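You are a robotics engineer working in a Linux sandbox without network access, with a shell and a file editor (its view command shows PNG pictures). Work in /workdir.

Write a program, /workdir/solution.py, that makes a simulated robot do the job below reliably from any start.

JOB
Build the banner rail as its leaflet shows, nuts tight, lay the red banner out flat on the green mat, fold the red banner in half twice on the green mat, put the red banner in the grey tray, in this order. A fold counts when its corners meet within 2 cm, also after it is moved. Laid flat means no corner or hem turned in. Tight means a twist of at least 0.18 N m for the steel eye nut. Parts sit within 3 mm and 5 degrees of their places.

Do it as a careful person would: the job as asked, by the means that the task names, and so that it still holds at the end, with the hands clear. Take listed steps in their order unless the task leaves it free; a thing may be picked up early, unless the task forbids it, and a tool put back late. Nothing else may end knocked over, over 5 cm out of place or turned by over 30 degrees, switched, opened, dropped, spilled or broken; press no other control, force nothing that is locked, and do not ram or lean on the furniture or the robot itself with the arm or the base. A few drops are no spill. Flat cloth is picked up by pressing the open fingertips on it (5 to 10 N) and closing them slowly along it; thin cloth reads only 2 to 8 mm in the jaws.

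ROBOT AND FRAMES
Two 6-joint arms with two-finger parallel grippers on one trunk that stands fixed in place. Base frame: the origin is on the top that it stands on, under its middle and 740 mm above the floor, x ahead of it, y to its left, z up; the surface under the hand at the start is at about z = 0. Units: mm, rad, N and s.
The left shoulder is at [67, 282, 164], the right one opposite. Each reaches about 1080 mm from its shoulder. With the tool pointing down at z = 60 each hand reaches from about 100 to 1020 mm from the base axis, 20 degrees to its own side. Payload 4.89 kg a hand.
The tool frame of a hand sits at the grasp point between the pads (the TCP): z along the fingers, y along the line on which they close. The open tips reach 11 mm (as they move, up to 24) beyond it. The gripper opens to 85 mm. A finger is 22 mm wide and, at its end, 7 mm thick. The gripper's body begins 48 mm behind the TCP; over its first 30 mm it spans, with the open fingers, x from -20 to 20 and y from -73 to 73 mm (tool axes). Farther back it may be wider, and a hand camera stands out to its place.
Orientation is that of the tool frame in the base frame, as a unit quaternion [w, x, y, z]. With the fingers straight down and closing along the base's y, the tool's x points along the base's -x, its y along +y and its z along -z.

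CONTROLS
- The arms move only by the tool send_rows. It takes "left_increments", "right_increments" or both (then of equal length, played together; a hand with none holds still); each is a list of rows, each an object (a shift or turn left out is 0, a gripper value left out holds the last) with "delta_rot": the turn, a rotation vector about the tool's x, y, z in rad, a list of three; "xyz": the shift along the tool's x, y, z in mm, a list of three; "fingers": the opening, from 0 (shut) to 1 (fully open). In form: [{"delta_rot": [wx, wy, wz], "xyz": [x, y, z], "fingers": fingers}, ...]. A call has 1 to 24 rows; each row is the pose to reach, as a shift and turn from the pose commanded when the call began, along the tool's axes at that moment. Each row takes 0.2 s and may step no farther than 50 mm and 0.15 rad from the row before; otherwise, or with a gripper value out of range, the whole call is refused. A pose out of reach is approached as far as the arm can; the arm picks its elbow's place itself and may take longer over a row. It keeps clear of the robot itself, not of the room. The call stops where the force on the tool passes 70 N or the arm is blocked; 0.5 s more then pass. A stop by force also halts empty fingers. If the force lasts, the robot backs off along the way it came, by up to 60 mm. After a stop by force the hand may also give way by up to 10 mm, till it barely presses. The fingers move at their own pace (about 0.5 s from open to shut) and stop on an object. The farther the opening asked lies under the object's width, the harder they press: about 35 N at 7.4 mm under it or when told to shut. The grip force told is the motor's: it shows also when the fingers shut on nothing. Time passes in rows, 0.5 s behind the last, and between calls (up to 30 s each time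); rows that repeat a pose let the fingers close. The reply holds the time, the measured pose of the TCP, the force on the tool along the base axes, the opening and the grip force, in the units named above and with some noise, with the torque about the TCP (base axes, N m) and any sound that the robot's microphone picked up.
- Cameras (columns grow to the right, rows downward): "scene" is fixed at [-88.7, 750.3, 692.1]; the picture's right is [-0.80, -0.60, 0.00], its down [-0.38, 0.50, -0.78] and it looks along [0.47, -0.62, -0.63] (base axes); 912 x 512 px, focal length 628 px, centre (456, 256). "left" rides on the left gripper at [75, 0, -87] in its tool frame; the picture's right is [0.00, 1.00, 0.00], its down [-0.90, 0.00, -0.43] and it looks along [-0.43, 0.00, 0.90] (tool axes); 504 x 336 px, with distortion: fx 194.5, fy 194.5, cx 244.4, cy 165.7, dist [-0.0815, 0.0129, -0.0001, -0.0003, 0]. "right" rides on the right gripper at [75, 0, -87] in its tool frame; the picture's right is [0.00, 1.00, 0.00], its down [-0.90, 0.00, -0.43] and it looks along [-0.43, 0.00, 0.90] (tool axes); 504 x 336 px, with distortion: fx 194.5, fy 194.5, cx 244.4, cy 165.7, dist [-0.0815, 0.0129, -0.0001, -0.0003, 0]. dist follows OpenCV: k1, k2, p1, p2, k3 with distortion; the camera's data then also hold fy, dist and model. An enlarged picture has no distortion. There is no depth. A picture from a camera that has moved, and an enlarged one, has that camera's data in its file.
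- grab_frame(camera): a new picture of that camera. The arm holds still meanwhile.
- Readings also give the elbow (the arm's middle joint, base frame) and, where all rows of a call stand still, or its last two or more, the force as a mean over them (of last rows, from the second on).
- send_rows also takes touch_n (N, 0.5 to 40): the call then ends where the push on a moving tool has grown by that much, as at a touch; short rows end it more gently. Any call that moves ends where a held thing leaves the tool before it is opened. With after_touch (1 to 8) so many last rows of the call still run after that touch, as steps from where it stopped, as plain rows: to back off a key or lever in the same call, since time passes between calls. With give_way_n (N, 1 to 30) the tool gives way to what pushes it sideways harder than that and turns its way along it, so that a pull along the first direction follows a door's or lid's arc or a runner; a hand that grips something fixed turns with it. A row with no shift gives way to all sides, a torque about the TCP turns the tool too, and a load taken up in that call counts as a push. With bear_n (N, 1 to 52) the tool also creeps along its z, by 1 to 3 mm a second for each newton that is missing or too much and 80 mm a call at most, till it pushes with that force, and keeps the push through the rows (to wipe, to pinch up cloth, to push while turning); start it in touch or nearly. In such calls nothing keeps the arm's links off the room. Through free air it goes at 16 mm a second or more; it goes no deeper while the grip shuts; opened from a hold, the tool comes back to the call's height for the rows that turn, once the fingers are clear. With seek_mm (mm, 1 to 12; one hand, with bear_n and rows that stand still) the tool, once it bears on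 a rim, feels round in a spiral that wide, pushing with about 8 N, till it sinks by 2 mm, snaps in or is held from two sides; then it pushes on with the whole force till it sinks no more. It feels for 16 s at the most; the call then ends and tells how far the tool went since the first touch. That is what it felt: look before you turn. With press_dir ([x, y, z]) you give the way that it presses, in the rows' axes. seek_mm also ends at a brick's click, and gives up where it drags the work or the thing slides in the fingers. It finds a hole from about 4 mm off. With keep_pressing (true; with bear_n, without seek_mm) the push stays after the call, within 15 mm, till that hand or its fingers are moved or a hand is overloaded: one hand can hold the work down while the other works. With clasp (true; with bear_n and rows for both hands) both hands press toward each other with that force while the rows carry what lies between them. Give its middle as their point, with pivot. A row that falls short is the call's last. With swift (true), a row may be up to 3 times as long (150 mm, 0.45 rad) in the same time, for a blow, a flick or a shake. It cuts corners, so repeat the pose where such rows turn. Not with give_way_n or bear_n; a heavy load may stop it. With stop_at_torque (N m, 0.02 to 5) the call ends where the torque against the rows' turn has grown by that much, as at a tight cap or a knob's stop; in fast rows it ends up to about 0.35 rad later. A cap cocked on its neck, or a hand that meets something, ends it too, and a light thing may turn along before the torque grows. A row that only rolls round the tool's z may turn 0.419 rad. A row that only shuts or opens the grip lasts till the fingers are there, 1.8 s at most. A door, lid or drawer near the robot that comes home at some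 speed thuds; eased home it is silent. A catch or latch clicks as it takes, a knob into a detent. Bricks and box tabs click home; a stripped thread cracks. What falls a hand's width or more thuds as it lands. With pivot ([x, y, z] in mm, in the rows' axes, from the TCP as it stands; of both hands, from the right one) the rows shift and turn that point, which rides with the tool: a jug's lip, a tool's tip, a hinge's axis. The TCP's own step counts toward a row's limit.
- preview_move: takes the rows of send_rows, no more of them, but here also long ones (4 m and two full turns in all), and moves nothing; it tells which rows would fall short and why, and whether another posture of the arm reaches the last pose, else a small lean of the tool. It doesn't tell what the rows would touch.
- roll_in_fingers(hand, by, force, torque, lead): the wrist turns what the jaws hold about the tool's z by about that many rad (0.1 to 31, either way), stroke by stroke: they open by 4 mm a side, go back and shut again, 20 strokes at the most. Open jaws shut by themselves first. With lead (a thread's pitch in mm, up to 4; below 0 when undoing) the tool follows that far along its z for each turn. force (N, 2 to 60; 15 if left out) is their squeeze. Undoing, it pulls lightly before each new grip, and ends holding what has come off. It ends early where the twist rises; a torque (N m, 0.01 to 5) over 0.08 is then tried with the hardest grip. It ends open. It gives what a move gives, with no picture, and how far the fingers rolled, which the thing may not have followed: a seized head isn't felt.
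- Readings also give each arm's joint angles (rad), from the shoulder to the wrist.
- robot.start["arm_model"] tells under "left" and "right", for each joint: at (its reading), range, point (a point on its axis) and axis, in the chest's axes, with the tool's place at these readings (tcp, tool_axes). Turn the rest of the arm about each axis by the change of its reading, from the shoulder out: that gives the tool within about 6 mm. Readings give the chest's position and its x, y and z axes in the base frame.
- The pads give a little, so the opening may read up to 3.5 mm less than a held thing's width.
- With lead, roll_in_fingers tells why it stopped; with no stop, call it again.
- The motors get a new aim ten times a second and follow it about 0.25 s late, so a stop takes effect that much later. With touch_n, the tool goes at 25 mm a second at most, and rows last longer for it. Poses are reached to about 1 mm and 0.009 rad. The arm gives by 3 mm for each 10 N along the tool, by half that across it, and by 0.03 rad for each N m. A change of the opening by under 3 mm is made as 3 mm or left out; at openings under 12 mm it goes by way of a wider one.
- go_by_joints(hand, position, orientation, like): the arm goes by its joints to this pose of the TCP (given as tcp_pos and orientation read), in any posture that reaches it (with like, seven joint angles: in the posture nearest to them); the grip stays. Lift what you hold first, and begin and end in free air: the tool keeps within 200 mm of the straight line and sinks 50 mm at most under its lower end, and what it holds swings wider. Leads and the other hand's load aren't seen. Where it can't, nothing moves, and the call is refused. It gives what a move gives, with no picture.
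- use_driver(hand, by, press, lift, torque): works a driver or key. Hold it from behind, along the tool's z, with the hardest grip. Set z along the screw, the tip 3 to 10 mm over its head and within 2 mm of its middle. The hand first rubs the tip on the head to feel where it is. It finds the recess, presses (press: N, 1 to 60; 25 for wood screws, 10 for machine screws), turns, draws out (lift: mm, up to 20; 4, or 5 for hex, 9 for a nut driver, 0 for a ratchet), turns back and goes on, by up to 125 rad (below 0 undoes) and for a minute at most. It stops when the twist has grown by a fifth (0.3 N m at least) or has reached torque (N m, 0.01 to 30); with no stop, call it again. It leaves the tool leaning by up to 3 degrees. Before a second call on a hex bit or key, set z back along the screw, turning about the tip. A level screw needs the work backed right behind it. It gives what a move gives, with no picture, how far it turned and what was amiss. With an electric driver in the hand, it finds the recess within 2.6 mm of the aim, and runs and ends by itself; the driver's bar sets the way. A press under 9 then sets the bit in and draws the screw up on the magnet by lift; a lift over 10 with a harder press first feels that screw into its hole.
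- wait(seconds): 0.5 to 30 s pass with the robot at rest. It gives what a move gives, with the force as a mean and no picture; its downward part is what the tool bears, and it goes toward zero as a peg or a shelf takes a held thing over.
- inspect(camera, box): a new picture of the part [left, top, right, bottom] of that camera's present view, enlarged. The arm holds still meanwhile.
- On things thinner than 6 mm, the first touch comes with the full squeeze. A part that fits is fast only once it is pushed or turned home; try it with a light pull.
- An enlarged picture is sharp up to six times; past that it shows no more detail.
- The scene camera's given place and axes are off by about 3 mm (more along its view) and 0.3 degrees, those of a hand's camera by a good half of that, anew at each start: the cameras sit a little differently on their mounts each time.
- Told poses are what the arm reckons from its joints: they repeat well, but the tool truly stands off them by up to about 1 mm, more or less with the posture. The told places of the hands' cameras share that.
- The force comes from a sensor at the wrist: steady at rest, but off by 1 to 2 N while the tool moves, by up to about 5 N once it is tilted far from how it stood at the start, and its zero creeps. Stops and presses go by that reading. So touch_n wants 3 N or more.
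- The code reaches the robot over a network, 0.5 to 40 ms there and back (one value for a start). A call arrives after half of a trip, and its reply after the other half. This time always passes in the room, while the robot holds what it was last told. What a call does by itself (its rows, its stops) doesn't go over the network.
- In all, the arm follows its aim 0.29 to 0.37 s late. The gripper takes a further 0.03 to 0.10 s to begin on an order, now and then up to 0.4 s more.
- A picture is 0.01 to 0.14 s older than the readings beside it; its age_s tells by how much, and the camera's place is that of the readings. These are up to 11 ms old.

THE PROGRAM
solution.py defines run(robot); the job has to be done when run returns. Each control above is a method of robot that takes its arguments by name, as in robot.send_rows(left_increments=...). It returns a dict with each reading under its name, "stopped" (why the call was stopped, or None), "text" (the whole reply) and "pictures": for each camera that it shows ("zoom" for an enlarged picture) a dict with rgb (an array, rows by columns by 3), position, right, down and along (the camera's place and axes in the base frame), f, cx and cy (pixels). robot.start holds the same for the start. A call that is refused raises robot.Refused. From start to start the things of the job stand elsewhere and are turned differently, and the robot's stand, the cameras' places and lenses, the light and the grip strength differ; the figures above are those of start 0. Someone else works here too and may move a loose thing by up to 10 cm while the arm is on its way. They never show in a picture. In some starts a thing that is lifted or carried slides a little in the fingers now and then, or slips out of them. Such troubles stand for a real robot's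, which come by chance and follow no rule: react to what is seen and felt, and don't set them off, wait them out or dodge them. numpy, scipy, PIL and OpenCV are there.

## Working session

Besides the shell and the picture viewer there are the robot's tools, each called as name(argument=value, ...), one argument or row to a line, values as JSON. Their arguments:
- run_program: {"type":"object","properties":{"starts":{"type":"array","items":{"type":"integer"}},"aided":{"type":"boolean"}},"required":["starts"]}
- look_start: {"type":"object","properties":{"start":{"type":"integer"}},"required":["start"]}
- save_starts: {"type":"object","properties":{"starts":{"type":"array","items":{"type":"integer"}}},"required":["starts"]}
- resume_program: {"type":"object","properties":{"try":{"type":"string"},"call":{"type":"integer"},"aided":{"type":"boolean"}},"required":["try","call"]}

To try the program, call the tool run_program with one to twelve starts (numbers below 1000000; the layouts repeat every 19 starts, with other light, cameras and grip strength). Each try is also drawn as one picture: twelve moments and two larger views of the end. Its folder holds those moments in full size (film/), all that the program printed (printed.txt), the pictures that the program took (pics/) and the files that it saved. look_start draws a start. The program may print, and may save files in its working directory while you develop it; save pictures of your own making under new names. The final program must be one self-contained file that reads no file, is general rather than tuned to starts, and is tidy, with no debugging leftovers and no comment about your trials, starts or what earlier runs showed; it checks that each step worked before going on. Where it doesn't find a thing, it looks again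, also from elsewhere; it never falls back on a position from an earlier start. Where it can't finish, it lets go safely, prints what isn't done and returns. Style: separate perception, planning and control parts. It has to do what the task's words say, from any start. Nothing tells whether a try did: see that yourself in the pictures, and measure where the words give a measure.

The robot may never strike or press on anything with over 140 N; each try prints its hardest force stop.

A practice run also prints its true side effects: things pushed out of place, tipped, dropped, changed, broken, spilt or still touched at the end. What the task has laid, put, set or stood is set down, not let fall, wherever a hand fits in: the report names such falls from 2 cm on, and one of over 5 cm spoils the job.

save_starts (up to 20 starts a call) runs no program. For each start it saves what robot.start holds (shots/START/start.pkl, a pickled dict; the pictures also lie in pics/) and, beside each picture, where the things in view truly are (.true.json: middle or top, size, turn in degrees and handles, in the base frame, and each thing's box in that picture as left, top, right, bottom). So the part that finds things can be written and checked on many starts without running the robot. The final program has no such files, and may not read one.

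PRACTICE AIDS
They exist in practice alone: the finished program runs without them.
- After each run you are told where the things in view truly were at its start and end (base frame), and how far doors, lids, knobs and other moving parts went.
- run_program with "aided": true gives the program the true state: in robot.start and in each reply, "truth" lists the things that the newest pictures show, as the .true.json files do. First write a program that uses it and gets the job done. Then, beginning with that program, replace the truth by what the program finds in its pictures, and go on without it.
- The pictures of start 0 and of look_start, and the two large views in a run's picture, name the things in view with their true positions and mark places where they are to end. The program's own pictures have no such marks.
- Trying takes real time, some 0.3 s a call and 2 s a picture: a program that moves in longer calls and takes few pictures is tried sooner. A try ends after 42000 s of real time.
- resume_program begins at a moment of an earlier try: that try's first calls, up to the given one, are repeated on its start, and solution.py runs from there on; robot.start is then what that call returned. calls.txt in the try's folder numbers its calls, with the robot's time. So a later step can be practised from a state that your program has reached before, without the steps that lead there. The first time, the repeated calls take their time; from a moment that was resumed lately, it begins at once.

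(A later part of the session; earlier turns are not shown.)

```bash
cd /workdir && cat src/10_geometry.py src/20_vision.py src/22_shapes.py src/24_find.py
```

```text
import math
from collections import namedtuple

import cv2
import numpy as np
from scipy import ndimage, optimize
from scipy.spatial.transform import Rotation

# ======================================================================================
# Geometry
# ======================================================================================

UP = np.array([0.0, 0.0, 1.0])
TOOL_DOWN = np.diag([-1.0, 1.0, -1.0])
HANDS = ("left", "right")


class Failed(Exception):
    """A step of the job cannot be completed."""


class Mishap(Exception):
    """An attempt went wrong; another one may succeed."""


def vec(*values):
    return np.array(values, float)


def unit(v):
    v = np.asarray(v, float)
    return v / max(np.linalg.norm(v), 1e-9)


def norm(v):
    return float(np.linalg.norm(v))


def at_height(p, z):
    return vec(p[0], p[1], z)


def heading(v):
    return math.atan2(v[1], v[0])


def direction(angle):
    return vec(math.cos(angle), math.sin(angle))


def across(v):
    return vec(-v[1], v[0])


def wrap(angle, period=2 * math.pi):
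    return (angle + period / 2) % period - period / 2


def turn(rotvec):
    return Rotation.from_rotvec(rotvec).as_matrix()


def rotvec_of(matrix):
    return Rotation.from_matrix(matrix).as_rotvec()


def tool(yaw=0.0, pitch=0.0):
    """Tool axes, fingers down. The camera faces along yaw; pitch > 0 leans the hand that way."""
    return turn([0, 0, yaw]) @ turn([0, pitch, 0]) @ TOOL_DOWN


def other(hand):
    return "right" if hand == "left" else "left"


# The arms: base axes, the side on which the wrist is set off, and link lengths.
ARM_BASE = {"left": vec(60, 420), "right": vec(60, -420)}
WRIST_SIDE = {"left": -1.0, "right": 1.0}
WRIST_OFFSET, WRIST_TO_TCP = 133.0, 242.0


def finger_reach(opening):
    """How far the fingertips stand beyond the TCP."""
    return 24.0 - 13.0 * (opening / 85.0) ** 2.5


def arm_heading(hand, position, axes=TOOL_DOWN):
    """The direction in which the arm's plane points when its hand has this pose."""
    wrist = (position - WRIST_TO_TCP * axes[:, 2])[:2] - ARM_BASE[hand]
    return heading(wrist) - WRIST_SIDE[hand] * math.asin(min(1.0, WRIST_OFFSET / norm(wrist)))


def split_yaw(axes):
    """Returns yaw and lean (a rotation vector) with axes = Rz(yaw) turn(lean) TOOL_DOWN."""
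    _, _, z, w = Rotation.from_matrix(axes @ TOOL_DOWN).as_quat()
    yaw = wrap(2 * math.atan2(z, w))
    return yaw, rotvec_of(turn([0, 0, -yaw]) @ axes @ TOOL_DOWN)


def wrist_roll(hand, position, axes):
    return wrap(split_yaw(axes)[0] - arm_heading(hand, position, axes))


def swing_path(hand, start, end, count=12):
    """Poses between two poses that circle the arm's base and keep the wrist within its range."""
    ends = []
    for p, r in (start, end):
        offset = p[:2] - ARM_BASE[hand]
        bearing = wrap(heading(offset) + WRIST_SIDE[hand] * 0.6) - WRIST_SIDE[hand] * 0.6
        facing = bearing + wrap(arm_heading(hand, p, r) - bearing)
        ends.append(np.r_[bearing, norm(offset), p[2], facing + wrist_roll(hand, p, r), split_yaw(r)[1]])
    poses = []
    for k in range(1, count + 1):
        v = ends[0] + (ends[1] - ends[0]) * k / count
        poses.append((at_height(ARM_BASE[hand] + v[1] * direction(v[0]), v[2]),
                      turn([0, 0, v[3]]) @ turn(v[4:]) @ TOOL_DOWN))
    return poses


def leveled(axes):
    return tool(split_yaw(axes)[0])

# ======================================================================================
# Perception: cameras, top views and outline fitting
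# ======================================================================================

FINGER_LINE = 0.13
TABLE_WARMTH, WARMTH_SPAN = 0.43, 0.48


def hue(rgb):
    """About 0 for grey and for the table, below -0.5 for the mat, above 0.3 for the banner."""
    logs = np.log(rgb.astype(np.float32) + 4)
    return logs[..., 0] + logs[..., 2] - 2 * logs[..., 1]


def warmth(rgb):
    logs = np.log(rgb.astype(np.float32) + 4)
    return logs[..., 0] - logs[..., 2]


def lightness(rgb):
    return np.log(rgb.astype(np.float32).mean(-1) + 4)


def disc(radius):
    size = 2 * max(1, int(round(radius))) + 1
    return cv2.getStructuringElement(cv2.MORPH_ELLIPSE, (size, size))


def morph(mask, operation, radius):
    return cv2.morphologyEx(mask.astype(np.uint8), operation, disc(radius)) > 0


def largest(mask):
    labels, count = ndimage.label(mask)
    return labels == 1 + np.bincount(labels.ravel(), minlength=2)[1:].argmax() if count else mask


def hull(mask):
    filled = np.zeros(mask.shape, np.uint8)
    if mask.any():
        cv2.fillConvexPoly(filled, cv2.convexHull(np.argwhere(mask)[:, ::-1].astype(np.int32)), 1)
    return filled > 0


class View:
    """A picture with its camera; mount corrects the told camera pose (shift, turn; camera axes)."""

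    def __init__(self, picture, mount=np.zeros(6)):
        self.picture = picture
        self.rgb = np.asarray(picture["rgb"])[:, :, :3]
        told = np.array([picture["right"], picture["down"], picture["along"]], float).T
        self.eye = np.array(picture["position"], float) + told @ mount[:3]
        self.axes = told @ turn(mount[3:])
        self.focal = vec(picture["f"], picture.get("fy", picture["f"]))
        self.centre = vec(picture["cx"], picture["cy"]) - 0.5
        self.radial = np.array(picture.get("dist", [0, 0]), float)[:2]
        self.tensors = {}

    def project(self, points):
        local = (np.asarray(points, float) - self.eye) @ self.axes
        xy = local[..., :2] / np.maximum(local[..., 2:], 1.0)
        r2 = np.minimum((xy ** 2).sum(-1, keepdims=True), 9.0)
        return xy * (1 + self.radial[0] * r2 + self.radial[1] * r2 ** 2) * self.focal + self.centre

    def scale(self, point):
        """Pixels to a millimetre at this point."""
        return self.focal[0] / max(1.0, (np.asarray(point, float) - self.eye) @ self.axes[:, 2])

    def shows(self, pixels, margin=1.0):
        """Which pixels lie in the picture and above the hand's own fingers."""
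        height, width = self.rgb.shape[:2]
        bottom = min(height - 1, self.centre[1] + FINGER_LINE * self.focal[1])
        return ((pixels[..., 0] >= margin) & (pixels[..., 0] <= width - 1 - margin)
                & (pixels[..., 1] >= margin) & (pixels[..., 1] <= bottom - margin))

    def edge_strength(self, pixels, normals, blur):
        """How clearly (0 to 1) the picture has an edge across the normals at these pixels."""
        blur = round(blur, 1)
        if blur not in self.tensors:
            image = np.log(self.rgb.astype(np.float32) + 25.0)
            gx, gy = (ndimage.gaussian_filter(image, (blur, blur, 0), order=order) * (2.5 * blur)
                      for order in ((0, 1, 0), (1, 0, 0)))
            self.tensors[blur] = [(a * b).mean(2) for a, b in ((gx, gx), (gx, gy), (gy, gy))]
        where = [pixels[..., 1], pixels[..., 0]]
        xx, xy, yy = (ndimage.map_coordinates(t, where, order=1) for t in self.tensors[blur])
        nx, ny = normals[..., 0], normals[..., 1]
        over = np.maximum(xx * nx * nx + 2 * xy * nx * ny + yy * ny * ny, 0)
        strength = np.maximum(np.sqrt(over) - np.sqrt(np.maximum(xx + yy - over, 0)), 0)
        return strength / (strength + 0.15)


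class Plan:
    """A picture laid out on a level plane; columns run along angle, rows across it."""

    def __init__(self, view, centre, half, z, pitch, angle=0.0):
        self.view, self.z, self.pitch = view, z, pitch
        self.basis = np.array([direction(angle), across(direction(angle))])
        count = np.round(np.ones(2) * half / pitch).astype(int)
        self.origin = np.asarray(centre[:2], float) - (count * pitch) @ self.basis
        self.xy = self.point(np.stack(np.meshgrid(*(np.arange(2 * n + 1) for n in count)), -1))
        pixels = view.project(np.dstack([self.xy, np.full(self.xy.shape[:2], z)])).astype(np.float32)
        shrink = pitch * view.scale(at_height(centre, z))
        source = cv2.GaussianBlur(view.rgb, (0, 0), 0.4 * shrink) if shrink > 1.5 else view.rgb
        self.rgb = cv2.remap(source, pixels[..., 0], pixels[..., 1], cv2.INTER_LINEAR,
                             borderMode=cv2.BORDER_REPLICATE)
        self.seen = view.shows(pixels)

    def colours(self):
        """Hue, greyness (0 on the table, 1 on grey things) and lightness over that of the table."""
        rgb = cv2.GaussianBlur(self.rgb, (0, 0), 0.7)
        hues, warm, light = hue(rgb), warmth(rgb), lightness(rgb)
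        table = self.seen & (np.abs(hues) < 0.2) & (np.abs(warm - TABLE_WARMTH) < 0.2)
        if table.sum() < 200:
            return hues, (TABLE_WARMTH - warm) / WARMTH_SPAN, light - np.median(light)
        return (hues - np.median(hues[table]), (np.median(warm[table]) - warm) / WARMTH_SPAN,
                light - np.median(light[table]))

    def point(self, pixels):
        return self.origin + (np.asarray(pixels, float) * self.pitch) @ self.basis

    def pixel(self, points):
        return (np.asarray(points, float)[..., :2] - self.origin) @ self.basis.T / self.pitch

    def cast(self, points):
        """The pixels at which points above or below the plane appear."""
        rays = np.asarray(points, float) - self.view.eye
        ground = self.view.eye + rays * (self.z - self.view.eye[2]) / rays[..., 2:]
        return np.round(self.pixel(ground)).astype(np.int32)


def arc(centre, u, v, angles):
    """Points and tangents of a circle spanned by the radii u and v."""
    c, s = np.cos(angles)[:, None], np.sin(angles)[:, None]
    return np.hstack([centre + c * u + s * v, (c * v - s * u) / norm(u)])


def line(a, b, gap=1.0):
    shares = np.linspace(0.05, 0.95, max(2, int(norm(b - a) / gap)))[:, None]
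    return np.hstack([a + shares * (b - a), np.tile(unit(b - a), (len(shares), 1))])


def circle(centre, axis, radius, gap=1.0):
    u = unit(np.cross(axis, vec(0.3, 0.9, 0.1))) * radius
    return arc(centre, u, np.cross(axis, u), np.linspace(0, 2 * math.pi, int(6.3 * radius / gap), endpoint=False))


def cylinder(eye, foot, top, radius, bore=0.0, gap=1.0):
    """The visible edges of a cylinder, as points with tangents."""
    near, far = (top, foot) if (eye - top) @ (top - foot) > (eye - foot) @ (foot - top) else (foot, top)
    axis = unit(near - far)
    side = unit(np.cross(axis, eye - near)) * radius
    front = np.cross(side, axis)
    half = np.linspace(-1.5, 1.5, int(3 * radius / gap))
    slant = norm(np.cross(axis, unit(eye - near)))
    edges = [circle(near, axis, radius, gap), arc(far, front, side, half)]
    edges += [line(far + s, near + s, gap / max(slant, 0.05)) for s in (side, -side)]
    if bore and slant < 0.97:
        edges.append(circle(near, axis, bore, gap))
    return np.vstack(edges)


def outline_score(view, edges, blur, shifts=np.zeros((1, 2))):
    """The mean edge strength along the edges, for each level shift of them."""
    middle = edges[:, :3].mean(0)
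    pixels = view.project(edges[:, :3])
    run = view.project(edges[:, :3] + 0.2 * edges[:, 3:]) - pixels
    normals = run[:, ::-1] * (1, -1) / np.maximum(np.linalg.norm(run, axis=1, keepdims=True), 1e-6)
    moves = view.project(middle + np.pad(shifts, ((0, 0), (0, 1)))) - view.project(middle)
    blur = max(0.9, blur * view.scale(middle))
    return view.edge_strength(pixels + moves[:, None], normals, blur).mean(1)


class Sighting:
    """Where a thing was seen: its place on the table, its heading and how well the outline fitted."""

    def __init__(self, xy, angle, score=1.0, kind="", floor=0.0):
        self.xy, self.angle, self.score, self.kind, self.floor = np.asarray(xy, float), angle, score, kind, floor


def fit_outline(view, shape, xy, reach, angles=(0.0,), blur=0.8):
    """Searches round xy, and over the angles, for the pose at which shape(eye, xy, angle) fits best."""
    ticks = np.arange(-reach, reach + 0.01, 1.3 * blur)
    shifts = np.stack(np.meshgrid(ticks, ticks), -1).reshape(-1, 2)
    leads = []
    for angle in angles:
        scores = outline_score(view, shape(view.eye, xy, angle)[::2], blur, shifts)
        leads.append((scores.max(), *(xy + shifts[scores.argmax()]), angle))
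    free = 3 if len(angles) > 1 else 2
    best = None
    for lead in sorted(leads, reverse=True)[:3]:
        pose = np.array(lead[1:])
        for width in (blur, 0.25):
            def misfit(change):
                x, y, angle = pose + np.pad(change, (0, 3 - free))
                return -outline_score(view, shape(view.eye, vec(x, y), angle), width)[0]
            steps = np.vstack([np.zeros(free), np.diag(vec(1, 1, 0.07)[:free] * width)])
            found = optimize.minimize(misfit, steps[0], method="Nelder-Mead",
                                      options={"initial_simplex": steps, "xatol": 0.02, "fatol": 1e-3, "maxfev": 70})
            pose[:free] += found.x
        if best is None or -found.fun > best.score:
            best = Sighting(pose[:2], pose[2], -found.fun)
    return best


def peak(scores):
    """The column and row of the highest score, to a fraction of a pixel."""
    row, column = np.unravel_index(scores[1:-1, 1:-1].argmax(), np.array(scores.shape) - 2)
    place = []
    for first, (a, b, c) in ((column, scores[row + 1, column:column + 3]), (row, scores[row:row + 3, column + 1])):
        place.append(first + 1 + np.clip((a - c) / (2 * min(a - 2 * b + c, -1e-9)), -1, 1))
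    return np.array(place)


def calibrate_mount(pictures, spot):
    """The camera mount error that makes pictures of one patterned spot agree, and their disagreement."""
    def pattern(view, half):
        grey = np.log(Plan(view, spot, half, spot[2], 0.2).rgb.astype(np.float32).sum(2) + 30)
        return cv2.GaussianBlur(grey, (0, 0), 1.5) - cv2.GaussianBlur(grey, (0, 0), 6)

    def misfit(values):
        mount, point = values[:6], at_height(values[6:], spot[2])
        views = [View(picture, mount) for picture in pictures]
        errors = [(view.project(point) - pixel) / view.scale(point) / 0.15 for view, pixel in zip(views, pixels)]
        return np.r_[np.ravel(errors), mount[:3] / 2.0, mount[3:] / 0.003]

    told = [View(picture) for picture in pictures]
    template, pixels = pattern(told[0], 15), []
    for view in told:
        shift = peak(cv2.matchTemplate(pattern(view, 24), template, cv2.TM_CCOEFF_NORMED)) * 0.2 - 9
        pixels.append(view.project(spot + at_height(shift, 0)))
    found = optimize.least_squares(misfit, np.r_[np.zeros(6), spot[:2]], x_scale=[1, 1, 1, 0.003, 0.003, 0.003, 1, 1])
    return found.x[:6], 0.15 * np.abs(found.fun[:-6]).max()

# ======================================================================================
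# Perception: the parts of the rail kit
# ======================================================================================

MAT_SIZE, MAT_TOP = vec(560, 340), 3.0
LEAFLET_DEPTH, LEAFLET_SLOPE = 195.0, 1.38
RAIL_SIZE, RAIL_TOP = vec(300, 30), 24.5
STUD_OFFSET, STUD_TOP = 115.0, 51.0
STRIP_SIZE, STRIP_THICKNESS = vec(300, 28), 9.0
SPACER_RADIUS, SPACER_HEIGHT = 9.0, 10.0
NUT_RADIUS, NUT_BASE_HEIGHT = 11.0, 10.2
EYE_HEIGHT, EYE_RADIUS, EYE_WIRE = 24.4, 11.4, 2.9
NUT_DROOP = math.radians(17)


def stud(foot_z):
    def shape(eye, xy, angle):
        top = at_height(xy, STUD_TOP)
        return np.vstack([cylinder(eye, at_height(xy, foot_z), top - 0.7 * UP, 3.0, gap=0.4),
                          circle(top, UP, 2.2, 0.4)])
    return shape


def strip_end(floor):
    """The end of the strip that angle points to, placed by its hole."""
    def shape(eye, xy, angle):
        hole, along = at_height(xy, floor + STRIP_THICKNESS), at_height(direction(angle), 0)
        side, end = np.cross(UP, along) * STRIP_SIZE[1] / 2, hole + along * (STRIP_SIZE[0] / 2 - STUD_OFFSET)
        return np.vstack([circle(hole, UP, 3.7, 0.4), line(end - side, end + side, 1.0)]
                         + [line(hole + s - 25 * along, end + s, 2.0) for s in (side, -side)])
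    return shape


def strip_sides(floor):
    def shape(eye, xy, angle):
        middle, along = at_height(xy, floor + STRIP_THICKNESS), at_height(direction(angle), 0)
        side = np.cross(UP, along) * STRIP_SIZE[1] / 2
        return np.vstack([line(middle + s - 20 * along, middle + s + 20 * along) for s in (side, -side)])
    return shape


def part_frame(kind, xy, angle, floor):
    """Foot and axis of a spacer or nut, and a direction across it that lies in the plane of a nut's eye."""
    along = at_height(direction(angle), 0)
    if kind == "tipped spacer":
        return at_height(xy, floor + SPACER_RADIUS) - along * SPACER_HEIGHT / 2, along, UP
    if kind == "lying nut":
        axis = along * math.cos(NUT_DROOP) - UP * math.sin(NUT_DROOP)
        height = NUT_RADIUS * math.cos(NUT_DROOP) + NUT_BASE_HEIGHT / 2 * math.sin(NUT_DROOP)
        return at_height(xy, floor + height) - 11 * along - axis * NUT_BASE_HEIGHT / 2, axis, np.cross(UP, along)
    return at_height(xy, floor), UP, along


def eye_wire(foot, axis, side):
    return arc(foot + EYE_HEIGHT * axis, axis * EYE_RADIUS, side * EYE_RADIUS, np.arange(0, 6.28, 0.1))


def nut_edges(eye, foot, axis, side):
    def in_base(points):
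        height = (points - foot) @ axis
        return ((height > 0.2) & (height < NUT_BASE_HEIGHT - 0.2)
                & (np.linalg.norm(points - foot - height[..., None] * axis, axis=-1) < NUT_RADIUS - 0.2))

    def in_eye(points):
        offset = points - foot - EYE_HEIGHT * axis
        spread = np.hypot(offset @ axis, offset @ side) - EYE_RADIUS
        return np.hypot(spread, offset @ np.cross(axis, side)) < EYE_WIRE - 0.4

    wire = eye_wire(foot, axis, side)
    rim = np.cross(wire[:, 3:], eye - wire[:, :3])
    rim = np.pad(EYE_WIRE * rim / np.linalg.norm(rim, axis=1, keepdims=True), ((0, 0), (0, 3)))
    edges = np.vstack([cylinder(eye, foot, foot + NUT_BASE_HEIGHT * axis, NUT_RADIUS), wire + rim, wire - rim])
    rays = edges[:, None, :3] + np.arange(0, 36, 3.0)[:, None] * unit(eye - foot)
    return edges[~(in_base(rays) | in_eye(rays)).any(1)]


def part_outline(kind, floor):
    def shape(eye, xy, angle):
        foot, axis, side = part_frame(kind, xy, angle, floor)
        if "nut" in kind:
            return nut_edges(eye, foot, axis, side)
        return cylinder(eye, foot, foot + SPACER_HEIGHT * axis, SPACER_RADIUS, 3.3, 0.7)
    return shape


def part_silhouette(plan, kind, xy, angle, floor):
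    """The pixels of a top view that such a part would cover, but for a face that mirrors the ground."""
    foot, axis, side = part_frame(kind, xy, angle, floor)
    radius, height = (NUT_RADIUS, NUT_BASE_HEIGHT) if "nut" in kind else (SPACER_RADIUS, SPACER_HEIGHT)
    ends = [plan.cast(circle(end, axis, radius, 2.0)[:, :3]) for end in (foot, foot + height * axis)]
    image = np.zeros(plan.seen.shape, np.uint8)
    cv2.fillConvexPoly(image, cv2.convexHull(np.vstack(ends)), 1)
    if "nut" in kind:
        cv2.polylines(image, [plan.cast(eye_wire(foot, axis, side)[:, :3])], True, 1, int(2 * EYE_WIRE / plan.pitch) - 1)
    if kind == "lying nut" and (plan.view.eye - foot) @ axis < 0:
        cv2.fillConvexPoly(image, ends[0], 0)
    return image.astype(np.float32)


class Box:
    """A level rectangle: centre, heading of its long side and size."""

    def __init__(self, xy, angle, size):
        self.xy, self.angle, self.size = np.asarray(xy, float), angle, np.asarray(size, float)
        self.basis = np.array([direction(angle), across(direction(angle))])

    def point(self, along, side=0.0):
        return self.xy + vec(along, side) @ self.basis

    def local(self, points):
        return (np.asarray(points, float)[..., :2] - self.xy) @ self.basis.T

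    def outside(self, points):
        """How far the points lie outside; below 0 within."""
        return (np.abs(self.local(points)) - self.size / 2).max(-1)


def box_round(plan, mask):
    (x, y), size, degrees = cv2.minAreaRect(np.argwhere(mask)[:, ::-1].astype(np.float32))
    angle = heading(plan.basis[0]) + math.radians(degrees) + (math.pi / 2 if size[0] < size[1] else 0)
    return Box(plan.point((x, y)), wrap(angle, math.pi), (vec(max(size), min(size)) + 1) * plan.pitch)


def find_mat(views):
    plans = [Plan(view, vec(380, 0), vec(450, 700), MAT_TOP, 2.0) for view in views]
    green = np.any([plan.seen & (plan.colours()[0] < -0.4) for plan in plans], 0)
    green = largest(morph(morph(green, cv2.MORPH_CLOSE, 2), cv2.MORPH_OPEN, 3))
    if green.any():
        box = box_round(plans[0], green)
        if np.abs(box.size - MAT_SIZE).max() < 25:
            return Box(box.xy, wrap(box.angle - math.pi / 2, math.pi) + math.pi / 2, MAT_SIZE)
    return None


def find_leaflet(view, mat):
    """The ground under the leaflet's stand, which rises from the box's near side; None if unseen."""
    plan = Plan(view, mat.xy + vec(250, 250), vec(200, 400), 0.0, 2.0)
    hues, grey, light = plan.colours()
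    paper = morph(plan.seen & (grey > 0.5) & (light > 0.2) & (np.abs(hues) < 0.3), cv2.MORPH_CLOSE, 4)
    paper = largest(morph(paper, cv2.MORPH_OPEN, 11))
    rows = np.flatnonzero(paper.any(1))
    if len(rows) < 60:
        return None
    front = plan.point(np.c_[paper.argmax(1)[rows], rows])
    front = front[front[:, 0] < np.percentile(front[:, 0], 30) + 15]
    dx, dy, x, y = cv2.fitLine(front.astype(np.float32), cv2.DIST_L1, 0, 0.01, 0.01).ravel()
    edge = Box((x, y), wrap(math.atan2(dy, dx) - math.pi / 2, math.pi) + math.pi / 2, (0, 0))
    span = edge.local(front)[:, 0]
    return Box(edge.point((span.max() + span.min()) / 2, -LEAFLET_DEPTH / 2), edge.angle,
               (np.ptp(span) + 20, LEAFLET_DEPTH))


def find_bar(views, z, size, bright):
    """The best match for a long grey bar, bright or dark, whose top lies at this height."""
    pitch, total, count = 2.5, 0.0, 0.0
    for view in views:
        plan = Plan(view, vec(330, 150), 560, z, pitch)
        hues, grey, light = plan.colours()
        match = np.clip(2.5 * grey - 0.9, 0, 1) * (np.abs(hues) < 0.3) * ((light > 0.22) == bright)
        total, count = total + match * plan.seen, count + plan.seen
    image = np.where(count > 0, total / np.maximum(count, 1), 0.5).astype(np.float32)
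    middle, (length, width) = image.shape[0] // 2, np.round(size / pitch).astype(int)
    best = (0.0, None)
    for degrees in np.arange(-90, 90, 1.5):
        spin = cv2.getRotationMatrix2D((middle, middle), degrees, 1)
        turned = cv2.warpAffine(image, spin, image.shape)
        flank, gap = cv2.blur(turned, (length + 1, 3)), width // 2 + 5
        scores = cv2.blur(turned, (length + 1, width | 1)) - np.maximum(np.roll(flank, gap, 0), np.roll(flank, -gap, 0))
        if scores.max() > best[0]:
            xy = plan.point(cv2.invertAffineTransform(spin) @ np.r_[peak(scores), 1])
            best = (scores.max(), Box(xy, math.radians(degrees), size))
    return best[1] if best[0] > 0.5 else None


def find_specks(view, centre, half, covered, posts):
    """Places of small things that stand out from the table or the mat, clear of covered boxes and of posts."""
    plan = Plan(view, centre, half, 6.0, 1.0)
    hues, grey, light = plan.colours()
    mat, table = hues < -0.4, (np.abs(hues) < 0.25) & (np.abs(grey) < 0.3)
    ground = morph(plan.seen & (mat | table), cv2.MORPH_OPEN, 4)
    banner = morph(morph(hues > 0.35, cv2.MORPH_OPEN, 4), cv2.MORPH_DILATE, 8)
    inside = morph(hull(ground), cv2.MORPH_ERODE, 3) & ~banner
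    for box in covered:
        inside &= box.outside(plan.xy) > 0
    for base in ARM_BASE.values():
        inside &= np.linalg.norm(plan.xy - base, axis=-1) > 85
    for top in posts:
        shadow = np.zeros(inside.shape, np.uint8)
        cv2.line(shadow, *map(tuple, plan.cast([at_height(top, RAIL_TOP), top]).tolist()), 1, 44)
        inside &= shadow == 0
    odd = morph(inside & (grey > 0.35) & (np.abs(hues) < 0.3), cv2.MORPH_OPEN, 1)
    labels, _ = ndimage.label(morph(odd, cv2.MORPH_CLOSE, 4))
    specks = []
    for index, window in enumerate(ndimage.find_objects(labels), 1):
        pixels = np.argwhere(labels[window] == index)[:, ::-1] + (window[1].start, window[0].start)
        size = sorted(cv2.minAreaRect(pixels.astype(np.float32))[1])
        if len(pixels) > 70 and size[0] > 7 and 12 < size[1] < 60:
            specks.append(plan.point(pixels.mean(0)))
    return specks


def shade_round(view, point, radius):
    """The median greyness and lightness (over that of the table) on a level circle round a point."""
    plan = Plan(view, point, 45, point[2], 0.5)
    _, grey, light = plan.colours()
    ring = np.abs(np.linalg.norm(plan.xy - point[:2], axis=-1) - radius) < 0.8
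    return float(np.median(grey[ring])), float(np.median(light[ring]))


def is_white(view, part):
    top = at_height(part.xy, part.floor + (SPACER_HEIGHT if part.kind == "flat spacer" else 2 * SPACER_RADIUS))
    grey, light = shade_round(view, top, 6.0 if part.kind == "flat spacer" else 2.5)
    return grey > 0.4 and light > 0.35


PART_PERIODS = {"flat spacer": 0.0, "tipped spacer": math.pi, "lying nut": 2 * math.pi, "standing nut": math.pi}


def fit_part(view, xy, floor, reach=14.0):
    """The spacer or nut whose silhouette and outline best explain what lies near xy, or None."""
    plan = Plan(view, xy, reach + 32, floor + 8, 0.6)
    hues, grey, _ = plan.colours()
    odd = (np.clip(2 * grey - 0.3, 0, 1) * np.clip((0.55 - np.abs(hues)) / 0.2, 0, 1) * plan.seen).astype(np.float32)
    evidence, cut = 1.4 * odd - 0.4, int(reach / plan.pitch)
    found = []
    for kind, period in PART_PERIODS.items():
        leads = []
        for angle in np.arange(0, period + 0.01, 0.15):
            pattern = part_silhouette(plan, kind, xy, angle, floor)[cut:-cut, cut:-cut]
            scores = cv2.matchTemplate(evidence, pattern, cv2.TM_CCORR) / math.sqrt(pattern.sum() * 400) * plan.pitch
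            leads.append((scores.max(), angle, *(xy + (peak(scores) - cut) * plan.pitch)))
        cover, angle, x, y = max(leads)
        angles = angle + vec(-0.15, 0, 0.15) if period else (0.0,)
        seen = fit_outline(view, part_outline(kind, floor), vec(x, y), 2.5, angles, 0.8)
        seen.kind, seen.floor = kind, floor
        if seen.score > 0.25 and cover > 0.2 and ("nut" in kind or is_white(view, seen)):
            found.append((seen.score + 0.5 * cover, seen))
    return max(found, key=lambda entry: entry[0])[1] if found else None
```

```bash
cd /workdir && cat src/30_banner.py src/40_grasps.py src/45_pinches.py
```

```text
# ======================================================================================
# Perception: the banner
# ======================================================================================

BANNER_SIZE, BANNER_TOP = vec(430, 270), 4.5
OUTLINE_STEP = 2.0

BORDER_INSET = 17.0

# An edge that leaves a tip: its direction, its normal into the cloth, how far it runs straight,
# and whether the border printed on the banner's front runs beside it.
Leg = namedtuple("Leg", "along normal length bordered")
# A place where the outline juts out. If it has two straight legs, xy is where they meet and gap how far
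# the cloth stays from there. The first leg lies clockwise of the second; front tells which face is up.
Tip = namedtuple("Tip", "xy angle inward legs gap front")


def redness(rgb):
    logs = np.log(rgb.astype(np.float32) + 4)
    return logs[..., 0] - logs[..., 1]


def fit_line(points):
    """A point on the best line, its direction from the first point to the last, and the worst miss."""
    middle = points.mean(0)
    along = np.linalg.svd(points - middle, full_matrices=False)[2][0]
    along = along * np.sign(along @ (points[-1] - points[0]))
    return middle, along, float(np.abs((points - middle) @ across(along)).max())


def meet(a, u, b, v):
    return a + u * ((b - a) @ across(v)) / (u @ across(v))


class Cloth:
    """The banner seen from above: its mask in a plan and its outline, counterclockwise."""

    def __init__(self, plan, mask):
        self.plan, self.mask, self.redness = plan, mask, redness(plan.rgb)
        green = plan.seen & (plan.colours()[0] < -0.4)
        self.front_redness = (np.median(self.redness[green]) if green.sum() > 100 else -0.4) + 1.41
        self.area, self.centre = mask.sum() * plan.pitch ** 2, plan.xy[mask].mean(0)
        self.cut_off = bool((morph(mask, cv2.MORPH_DILATE, 2) & ~np.pad(plan.seen[1:-1, 1:-1], 1)).any())
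        self.depths = (ndimage.distance_transform_edt(mask) - ndimage.distance_transform_edt(~mask)) * plan.pitch
        ring = max(cv2.findContours(mask.astype(np.uint8), cv2.RETR_EXTERNAL, cv2.CHAIN_APPROX_NONE)[0], key=len)
        ring = ndimage.gaussian_filter1d(plan.point(ring[::-1, 0]), 1.0, axis=0, mode="wrap")
        lengths = np.r_[0, np.cumsum(np.linalg.norm(np.diff(ring, axis=0), axis=1))]
        marks = np.arange(0, lengths[-1], OUTLINE_STEP)
        self.outline = np.stack([np.interp(marks, lengths, ring[:, k]) for k in (0, 1)], 1)

    def depth(self, points):
        """How far the points lie within the outline; below 0 outside."""
        return self.sample(self.depths, np.atleast_2d(points))

    def stretch(self, index, start, end):
        """The outline from start to end millimetres on from a point of it."""
        steps = np.arange(start, end + np.sign(end - start), np.sign(end - start) * OUTLINE_STEP) / OUTLINE_STEP
        return self.outline[(index + steps.astype(int)) % len(self.outline)]

    def sample(self, image, points):
        return ndimage.map_coordinates(image, np.moveaxis(self.plan.pixel(points), -1, 0)[::-1], order=1, mode="nearest")

    def straight_run(self, index, way):
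        """A point on the straight edge that leaves a point of the outline, its direction and its length."""
        for start, end, slack in ((8, 80, 2.6), (26, 90, 2.2), (8, 80, 4.0), (8, 54, 2.2), (6, 34, 2.0)):
            point, along, miss = fit_line(self.stretch(index, way * start, way * end))
            if miss < slack:
                return point, along, end
        return point, along, 0

    def leg(self, xy, along, normal, length):
        steps = np.arange(26, np.clip(length, 34, 64), 3.0)[:, None, None]
        insets = (BORDER_INSET + np.arange(-5, 6, 1.0))[None, :, None]
        paleness = -self.sample(self.redness, xy + along * steps + normal * insets)
        beside = -self.sample(self.redness, xy + along * steps[:, 0] + normal * 7)
        return Leg(along, normal, length, bool(np.mean(paleness.max(1) - beside > 0.3) > 0.7))

    def tip_at(self, index):
        xy = self.outline[index]
        (a, u, length_u), (b, v, length_v) = (self.straight_run(index, way) for way in (1, -1))
        angle, gap = (heading(v) - heading(u)) % (2 * math.pi), 0.0
        if min(length_u, length_v) > 0 and 1.0 < angle < 2.2 and norm(meet(a, u, b, v) - xy) < 32:
            xy = meet(a, u, b, v)
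            gap = float(np.linalg.norm(self.outline - xy, axis=1).min())
        near = self.mask & (np.linalg.norm(self.plan.xy - xy, axis=-1) < 60)
        legs = (self.leg(xy, u, across(u), length_u), self.leg(xy, v, -across(v), length_v))
        front = np.percentile(self.redness[near & (self.depths > 2)], 65) > self.front_redness
        return Tip(xy, angle, unit(self.plan.xy[near].mean(0) - xy), legs, gap, bool(front))

    def tips(self):
        back, ahead = (np.roll(self.outline, shift, 0) - self.outline for shift in (13, -13))
        angles = (np.arctan2(back[:, 1], back[:, 0]) - np.arctan2(ahead[:, 1], ahead[:, 0])) % (2 * math.pi)
        sharpest = (angles == ndimage.minimum_filter1d(angles, 33, mode="wrap")) & (angles < 2.5)
        return [self.tip_at(index) for index in np.flatnonzero(sharpest)]


def cornerness(tip):
    """How surely a tip is one of the banner's own corners, lying open: above 2 it can be trusted."""
    shorter, longer = sorted(leg.length for leg in tip.legs)
    borders = sum(leg.bordered for leg in tip.legs)
    score = 1.0 + min(shorter, 60) / 40 - (longer < 54) - tip.gap / 25 - max(0.0, abs(tip.angle - math.pi / 2) - 0.12) / 0.2
    return max(score, -1.0) + ((-2.0, -1.0, 2.0)[borders] if tip.front or borders else 0.0)


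def find_cloth(view, mat, centre, half, pitch=1.5, z=BANNER_TOP):
    """The banner within half of centre, or None."""
    plan = Plan(view, centre, half, z, pitch)
    red = plan.seen & (plan.colours()[0] > 0.3)
    on_mat = plan.seen & (mat.outside(plan.xy) < -4) & (redness(cv2.GaussianBlur(plan.rgb, (0, 0), 0.7)) > 0.0)
    mask = morph(red, cv2.MORPH_CLOSE, 4 / pitch) | (on_mat & morph(red, cv2.MORPH_DILATE, 30 / pitch))
    mask = largest(ndimage.binary_fill_holes(morph(mask, cv2.MORPH_OPEN, 1)))
    return Cloth(plan, mask) if mask.sum() * pitch ** 2 > 600 else None


class Sheet:
    """Four straight edges fitted to a cloth: corners far left, near left, near right and far right."""

    def __init__(self, cloth, mat):
        box = box_round(cloth.plan, cloth.mask)
        turned = wrap(box.angle - mat.angle, math.pi / 2)
        frame = Box(box.xy, mat.angle + turned, (0, 0))
        local, self.cloth, self.dents, lines = frame.local(cloth.outline), cloth, [], []
        half = np.ptp(local, axis=0) / 2
        for axis, sign in ((1, -1), (0, 1), (1, 1), (0, -1)):
            along, out = local[:, 1 - axis], sign * local[:, axis]
            edge = (out > 0.3 * half[axis]) & (np.abs(along) < max(half[1 - axis] - 32, 0.5 * half[1 - axis]))
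            points = cloth.outline[edge if edge.sum() > 5 else out > 0].astype(np.float32)
            dx, dy, x, y = cv2.fitLine(points, cv2.DIST_HUBER, 2.0, 0.01, 0.01).ravel()
            lines.append((vec(x, y), vec(dx, dy)))
            self.dents.append(float(np.ptp((points - (x, y)) @ vec(-dy, dx))))
        self.corners = np.array([meet(*lines[k], *lines[(k + 1) % 4]) for k in range(4)])
        self.gaps = [np.linalg.norm(cloth.outline - corner, axis=1).min() for corner in self.corners]
        self.sides = np.linalg.norm(np.roll(self.corners, 1, 0) - self.corners, axis=1)

    def flaw(self, size):
        """By how many millimetres it departs from a rectangle of this size (across the mat, along it)."""
        return max(*self.gaps, *self.dents, *np.abs(self.sides - np.tile(size, 2)))

    def is_flat(self):
        return max(self.gaps) < 10.5 and max(self.dents) < 14 and np.abs(self.sides - np.tile(BANNER_SIZE, 2)).max() < 16

# ======================================================================================
# Planning: routes, and grasps for the rigid parts
# ======================================================================================

HAND_CORNERS = np.array([(x, s * y, z) for s in (-1, 1) for x, y, z in (
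    (20, 73, -48), (-20, 73, -48), (100, 25, -70), (45, 45, -110), (-45, 45, -110))], float)

# A way to hold a part: where along it and how high, the hand's turn to it, the width there, the
# opening with which the fingers come down, and how far their tips stay above the floor.
Hold = namedtuple("Hold", "offset height turn width opening tips")
HOLDS = {"strip": [Hold(0, 7, 0, 28, 42, 2)],
         "flat spacer": [Hold(0, 7, 0, 18, 30, 2)],
         "tipped spacer": [Hold(0, 7, 0, 18, 30, 2)],
         "lying nut": [Hold(-16.5, 12, 0, 22, 31, 2), Hold(10, 6, 0, 28.6, 37, 1.2), Hold(1, 4, math.pi / 2, 40, 48, 0.6)],
         "standing nut": [Hold(0, EYE_HEIGHT, 0, 6, 24, 17)]}


def fingertip_corners(opening):
    return np.array([(x, s * (opening / 2 + y), finger_reach(opening))
                     for s in (-1, 1) for x in (-11, 0, 11) for y in (0, 7)], float)


def leaflet_clearance(leaflet, position, axes, opening=50.0):
    """How far the hand stays from the leaflet's slope."""
    if leaflet is None:
        return 100.0
    points = position + np.vstack([HAND_CORNERS, fingertip_corners(opening)]) @ axes.T
    along, side = leaflet.local(points).T
    slope = LEAFLET_SLOPE * np.minimum(LEAFLET_DEPTH / 2 - side, LEAFLET_DEPTH)
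    over = (points[:, 2] - slope) / math.hypot(1, LEAFLET_SLOPE)
    return float(np.maximum(over, np.abs(along) - leaflet.size[0] / 2).min())


def plan_route(hand, start, goal, clearance, leaflet):
    """Poses from start to goal: up and away from the other arm's base, round the own one, and down."""
    ends = []
    for p, r in (start, goal):
        away = p[:2] - ARM_BASE[other(hand)]
        gate = ARM_BASE[other(hand)] + unit(away) * max(norm(away), 230.0)
        ends.append((at_height(gate if p[2] < clearance else p, max(p[2], clearance)), r))
    swing = [ends[0]] + swing_path(hand, *ends)
    lifted = [(p + UP * 1.7 * max(0.0, 25 - leaflet_clearance(leaflet, p, r)), r) for p, r in swing]
    return [start] + lifted + [goal]


def leaned(axes, towards, angle):
    return turn(at_height(across(direction(towards)), 0) * angle) @ axes


def reach_margin(hand, position, axes):
    """How far a pose lies within the ring round the arm's base in which the wrist can be."""
    radius = norm((position - WRIST_TO_TCP * axes[:, 2])[:2] - ARM_BASE[hand])
    return min(radius - 268.0, 903.0 - radius)


class Grasp:
    """A way to take a part: yaw is the hand's heading before it leans by lean toward the heading towards."""

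    def __init__(self, part, hold, hand, yaw, towards=0.0, lean=0.0):
        self.part, self.hold, self.hand, self.yaw, self.towards, self.lean = part, hold, hand, yaw, towards, lean
        self.axes = leaned(tool(yaw), towards, lean)
        corners = np.vstack([fingertip_corners(hold.opening), fingertip_corners(hold.width)]) @ self.axes.T
        aim = at_height(part.xy + hold.offset * direction(part.angle), part.floor + hold.height)
        back = (part.floor + hold.tips - corners[:, 2].min() - aim[2]) / self.axes[2, 2]
        self.position = aim + self.axes[:, 2] * back
        self.hover = self.position - 55 * self.axes[:, 2]

    def renewed(self, part):
        """The same grasp for a new sighting of the part."""
        turned = 0.0 if part.kind == "flat spacer" else wrap(part.angle - self.part.angle, math.pi)
        return Grasp(part, self.hold, self.hand, self.yaw + turned, self.towards + turned, self.lean)

    def is_plain(self):
        return self.hand == "right" and self.lean == 0 and self.hold is HOLDS[self.part.kind][0]

    def resembles(self, grasp):
        return (self.hand == grasp.hand and norm(self.position - grasp.position) < 8
                and abs(math.sin(self.yaw - grasp.yaw)) < 0.3)


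def grasp_cost(grasp, scene):
    tips = grasp.position + fingertip_corners(grasp.hold.opening) @ grasp.axes.T
    room = scene.room_at(tips, grasp.part)
    body = grasp.position + HAND_CORNERS @ grasp.axes.T
    crowded = max(0.0, 130.0 - np.linalg.norm(body[:, :2] - ARM_BASE[other(grasp.hand)], axis=1).min())
    posts = [(post - grasp.position) @ grasp.axes for post in scene.posts]
    return (4 * grasp.lean + 2.6 * (grasp.hand == "left") + (not grasp.is_plain())
            + 1.5 * HOLDS[grasp.part.kind].index(grasp.hold)
            + 0.1 * abs(wrist_roll(grasp.hand, grasp.position, grasp.axes))
            + 0.3 * max(0.0, 6.0 - room) + 6 * (room < 0) + 0.01 * crowded
            + 6 * sum(abs(x) < 40 and abs(y) < 85 and z < -42 for x, y, z in posts)
            + 2 * sum(grasp.resembles(missed) for missed in scene.missed))


def leans_for(part, hand, yaw):
    """The leans (towards, angle) worth trying for a grasp."""
    if part.kind == "tipped spacer":
        return [(yaw, 0.45), (yaw + math.pi, 0.45)]
    ways = [yaw, yaw + math.pi]
    if part.kind == "lying nut":
        ways += [heading(part.xy - ARM_BASE["left"]), heading(ARM_BASE[hand] - part.xy)]
    return [(0.0, 0.0)] + [(towards, lean) for towards in ways for lean in (0.2, 0.35, 0.5)
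                           if lean < 0.4 or abs(math.sin(towards - yaw)) < 0.7]


def grasp_options(part, scene):
    """Grasps of a part that look reachable, the best first."""
    if part.kind == "flat spacer":
        yaws = heading(part.xy - ARM_BASE["left"]) + np.arange(12) * math.pi / 6
    else:
        yaws = part.angle + vec(0, math.pi)
    grasps = [Grasp(part, hold, hand, yaw, *lean) for hold in HOLDS[part.kind] for hand in HANDS
              for yaw in yaws + hold.turn for lean in leans_for(part, hand, yaw)]
    return sorted((grasp for grasp in grasps
                   if reach_margin(grasp.hand, grasp.position, grasp.axes) > 0
                   and abs(wrist_roll(grasp.hand, grasp.position, grasp.axes)) < 2.9
                   and leaflet_clearance(scene.leaflet, grasp.position, grasp.axes, grasp.hold.opening) > 6),
                  key=lambda grasp: grasp_cost(grasp, scene))

# ======================================================================================
# Planning: where to pinch the banner and how to bring it down
# ======================================================================================

TIP_REACH = finger_reach(0)
SIDE = {"left": 1.0, "right": -1.0}


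class Pinch:
    """Where open jaws are set on the cloth; inward runs from the outer finger to the inner one.

    As the jaws close, the hand moves inward by drift times half the opening: with 1 the inner finger stays put.
    The cloth that is to be pulled taut leaves the jaws at the angle slant from inward.
    """

    def __init__(self, hand, spot, inward, yaw, axes, opening=46.0, drift=1.0):
        self.hand, self.spot, self.inward, self.yaw, self.axes = hand, np.asarray(spot, float), inward, yaw, axes
        self.opening, self.drift, self.slant = opening, drift, 0.0

    def pull_along(self, way):
        self.slant = wrap(heading(way) - heading(self.inward))

    def turn_to_partner(self, mat):
        """Turns so that the pull runs along the mat toward the other hand; returns the angle turned by."""
        change = wrap(ahead_of(mat) - self.slant) - self.yaw
        self.yaw, self.inward = self.yaw + change, direction(heading(self.inward) + change)
        return change


def on_mat(mat, ahead, left):
    return mat.point(left, -ahead)


def ahead_of(mat):
    return mat.angle - math.pi / 2


def by_tips(tips, axes):
    """The pose at which the shut fingertips are at this point."""
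    return tips - TIP_REACH * axes[:, 2], axes


def in_reach(hand, tips, axes):
    """A pose in the air; near its own base the hand has to lean away from it."""
    away = heading(tips[:2] - ARM_BASE[hand])
    for lean in np.arange(0, 0.9, 0.02):
        pose = by_tips(tips, leaned(axes, away, lean))
        if norm((pose[0] - WRIST_TO_TCP * pose[1][:, 2])[:2] - ARM_BASE[hand]) > 278:
            break
    return pose


def aloft(hand, tips, yaw):
    return in_reach(hand, tips, tool(yaw))


def stance(hand, spots, yaw, scene, lean=0.0):
    """Axes with which both fingertips can stand on each spot, leaning as little off lean as can be; or None."""
    for change in (0, 0.12, -0.12, 0.24, -0.24, 0.36, -0.36, 0.48, -0.48, 0.6, -0.6):
        poses = [by_tips(at_height(spot, MAT_TOP), tool(yaw, lean + change)) for spot in spots]
        if all(reach_margin(hand, *pose) > 4 and scene.hand_room(*pose) > 8 and abs(wrist_roll(hand, *pose)) < 2.9
               for pose in poses):
            return poses[0][1]
    return None


def pinch_at(hand, spot, inward, scene, opening=46.0, drift=1.0):
    """A pinch whose inner finger is the one that normally faces the other hand, or None if out of reach."""
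    for way in heading(inward) + vec(0, 0.13, -0.13, 0.26, -0.26):
        yaw = way + SIDE[hand] * math.pi / 2
        axes = stance(hand, [spot, spot + direction(way) * drift * opening / 2], yaw, scene)
        if axes is not None:
            facing = arm_heading(hand, at_height(spot, 0), axes)
            return Pinch(hand, spot, direction(way), facing + wrap(yaw - facing), axes, opening, drift)
    return None


def leg_pinch(hand, cloth, tip, legs, scene, further=0.0):
    """A pinch that closes along a hem beside a tip, on the first of these legs that is in reach."""
    for leg in legs:
        spot = tip.xy + leg.along * (42 + further) + leg.normal * 10
        depth = np.mean(cloth.depth([spot + leg.along * step for step in (-10, 0, 26)]))
        pinch = pinch_at(hand, spot + leg.normal * np.clip(10 - depth, -6, 8), leg.along, scene)
        if pinch:
            return pinch
    return None


def heap_pinch(hand, cloth, scene):
    """A wide pinch into the middle of the cloth."""
    spot = cloth.plan.xy[np.unravel_index(cloth.depths.argmax(), cloth.mask.shape)]
    options = (pinch_at(hand, spot, direction(angle), scene, 70.0, 0.0) for angle in (1.6, 0.8, 2.4, 0.0, 3.1))
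    return next(filter(None, options), None)


def leg_toward(tip, point, agreement):
    """The straight edge of a tip that runs toward a point, or None."""
    leg = max(tip.legs, key=lambda leg: leg.along @ (point - tip.xy))
    return leg if leg.length >= 54 and leg.along @ unit(point - tip.xy) > agreement else None


def long_hems(cloth, mat):
    """Pairs of corners, left and right, with a long hem between them, each with the side it lies on (1: far)."""
    corners, hems = [tip for tip in cloth.tips() if cornerness(tip) > 0.8], []
    for a in corners:
        for b in corners:
            span = b.xy - a.xy
            if -span @ mat.basis[0] > 0.6 * norm(span) and -40 < norm(span) - BANNER_SIZE[0] < 25:
                legs = leg_toward(a, b.xy, 0.93), leg_toward(b, a.xy, 0.93)
                if all(legs) and legs[0].normal @ legs[1].normal > 0:
                    hems.append((a, b, -np.sign(legs[0].normal @ across(span))))
    return hems


def descent(depth, run):
    """How far on and how high the fingertips go to draw out cloth that hangs by depth, its hem trailing at once."""
    return [(0.0, depth + 14), (18.0, depth - 4), (50.0, depth - 24), (run - 22, 28.0)]
```

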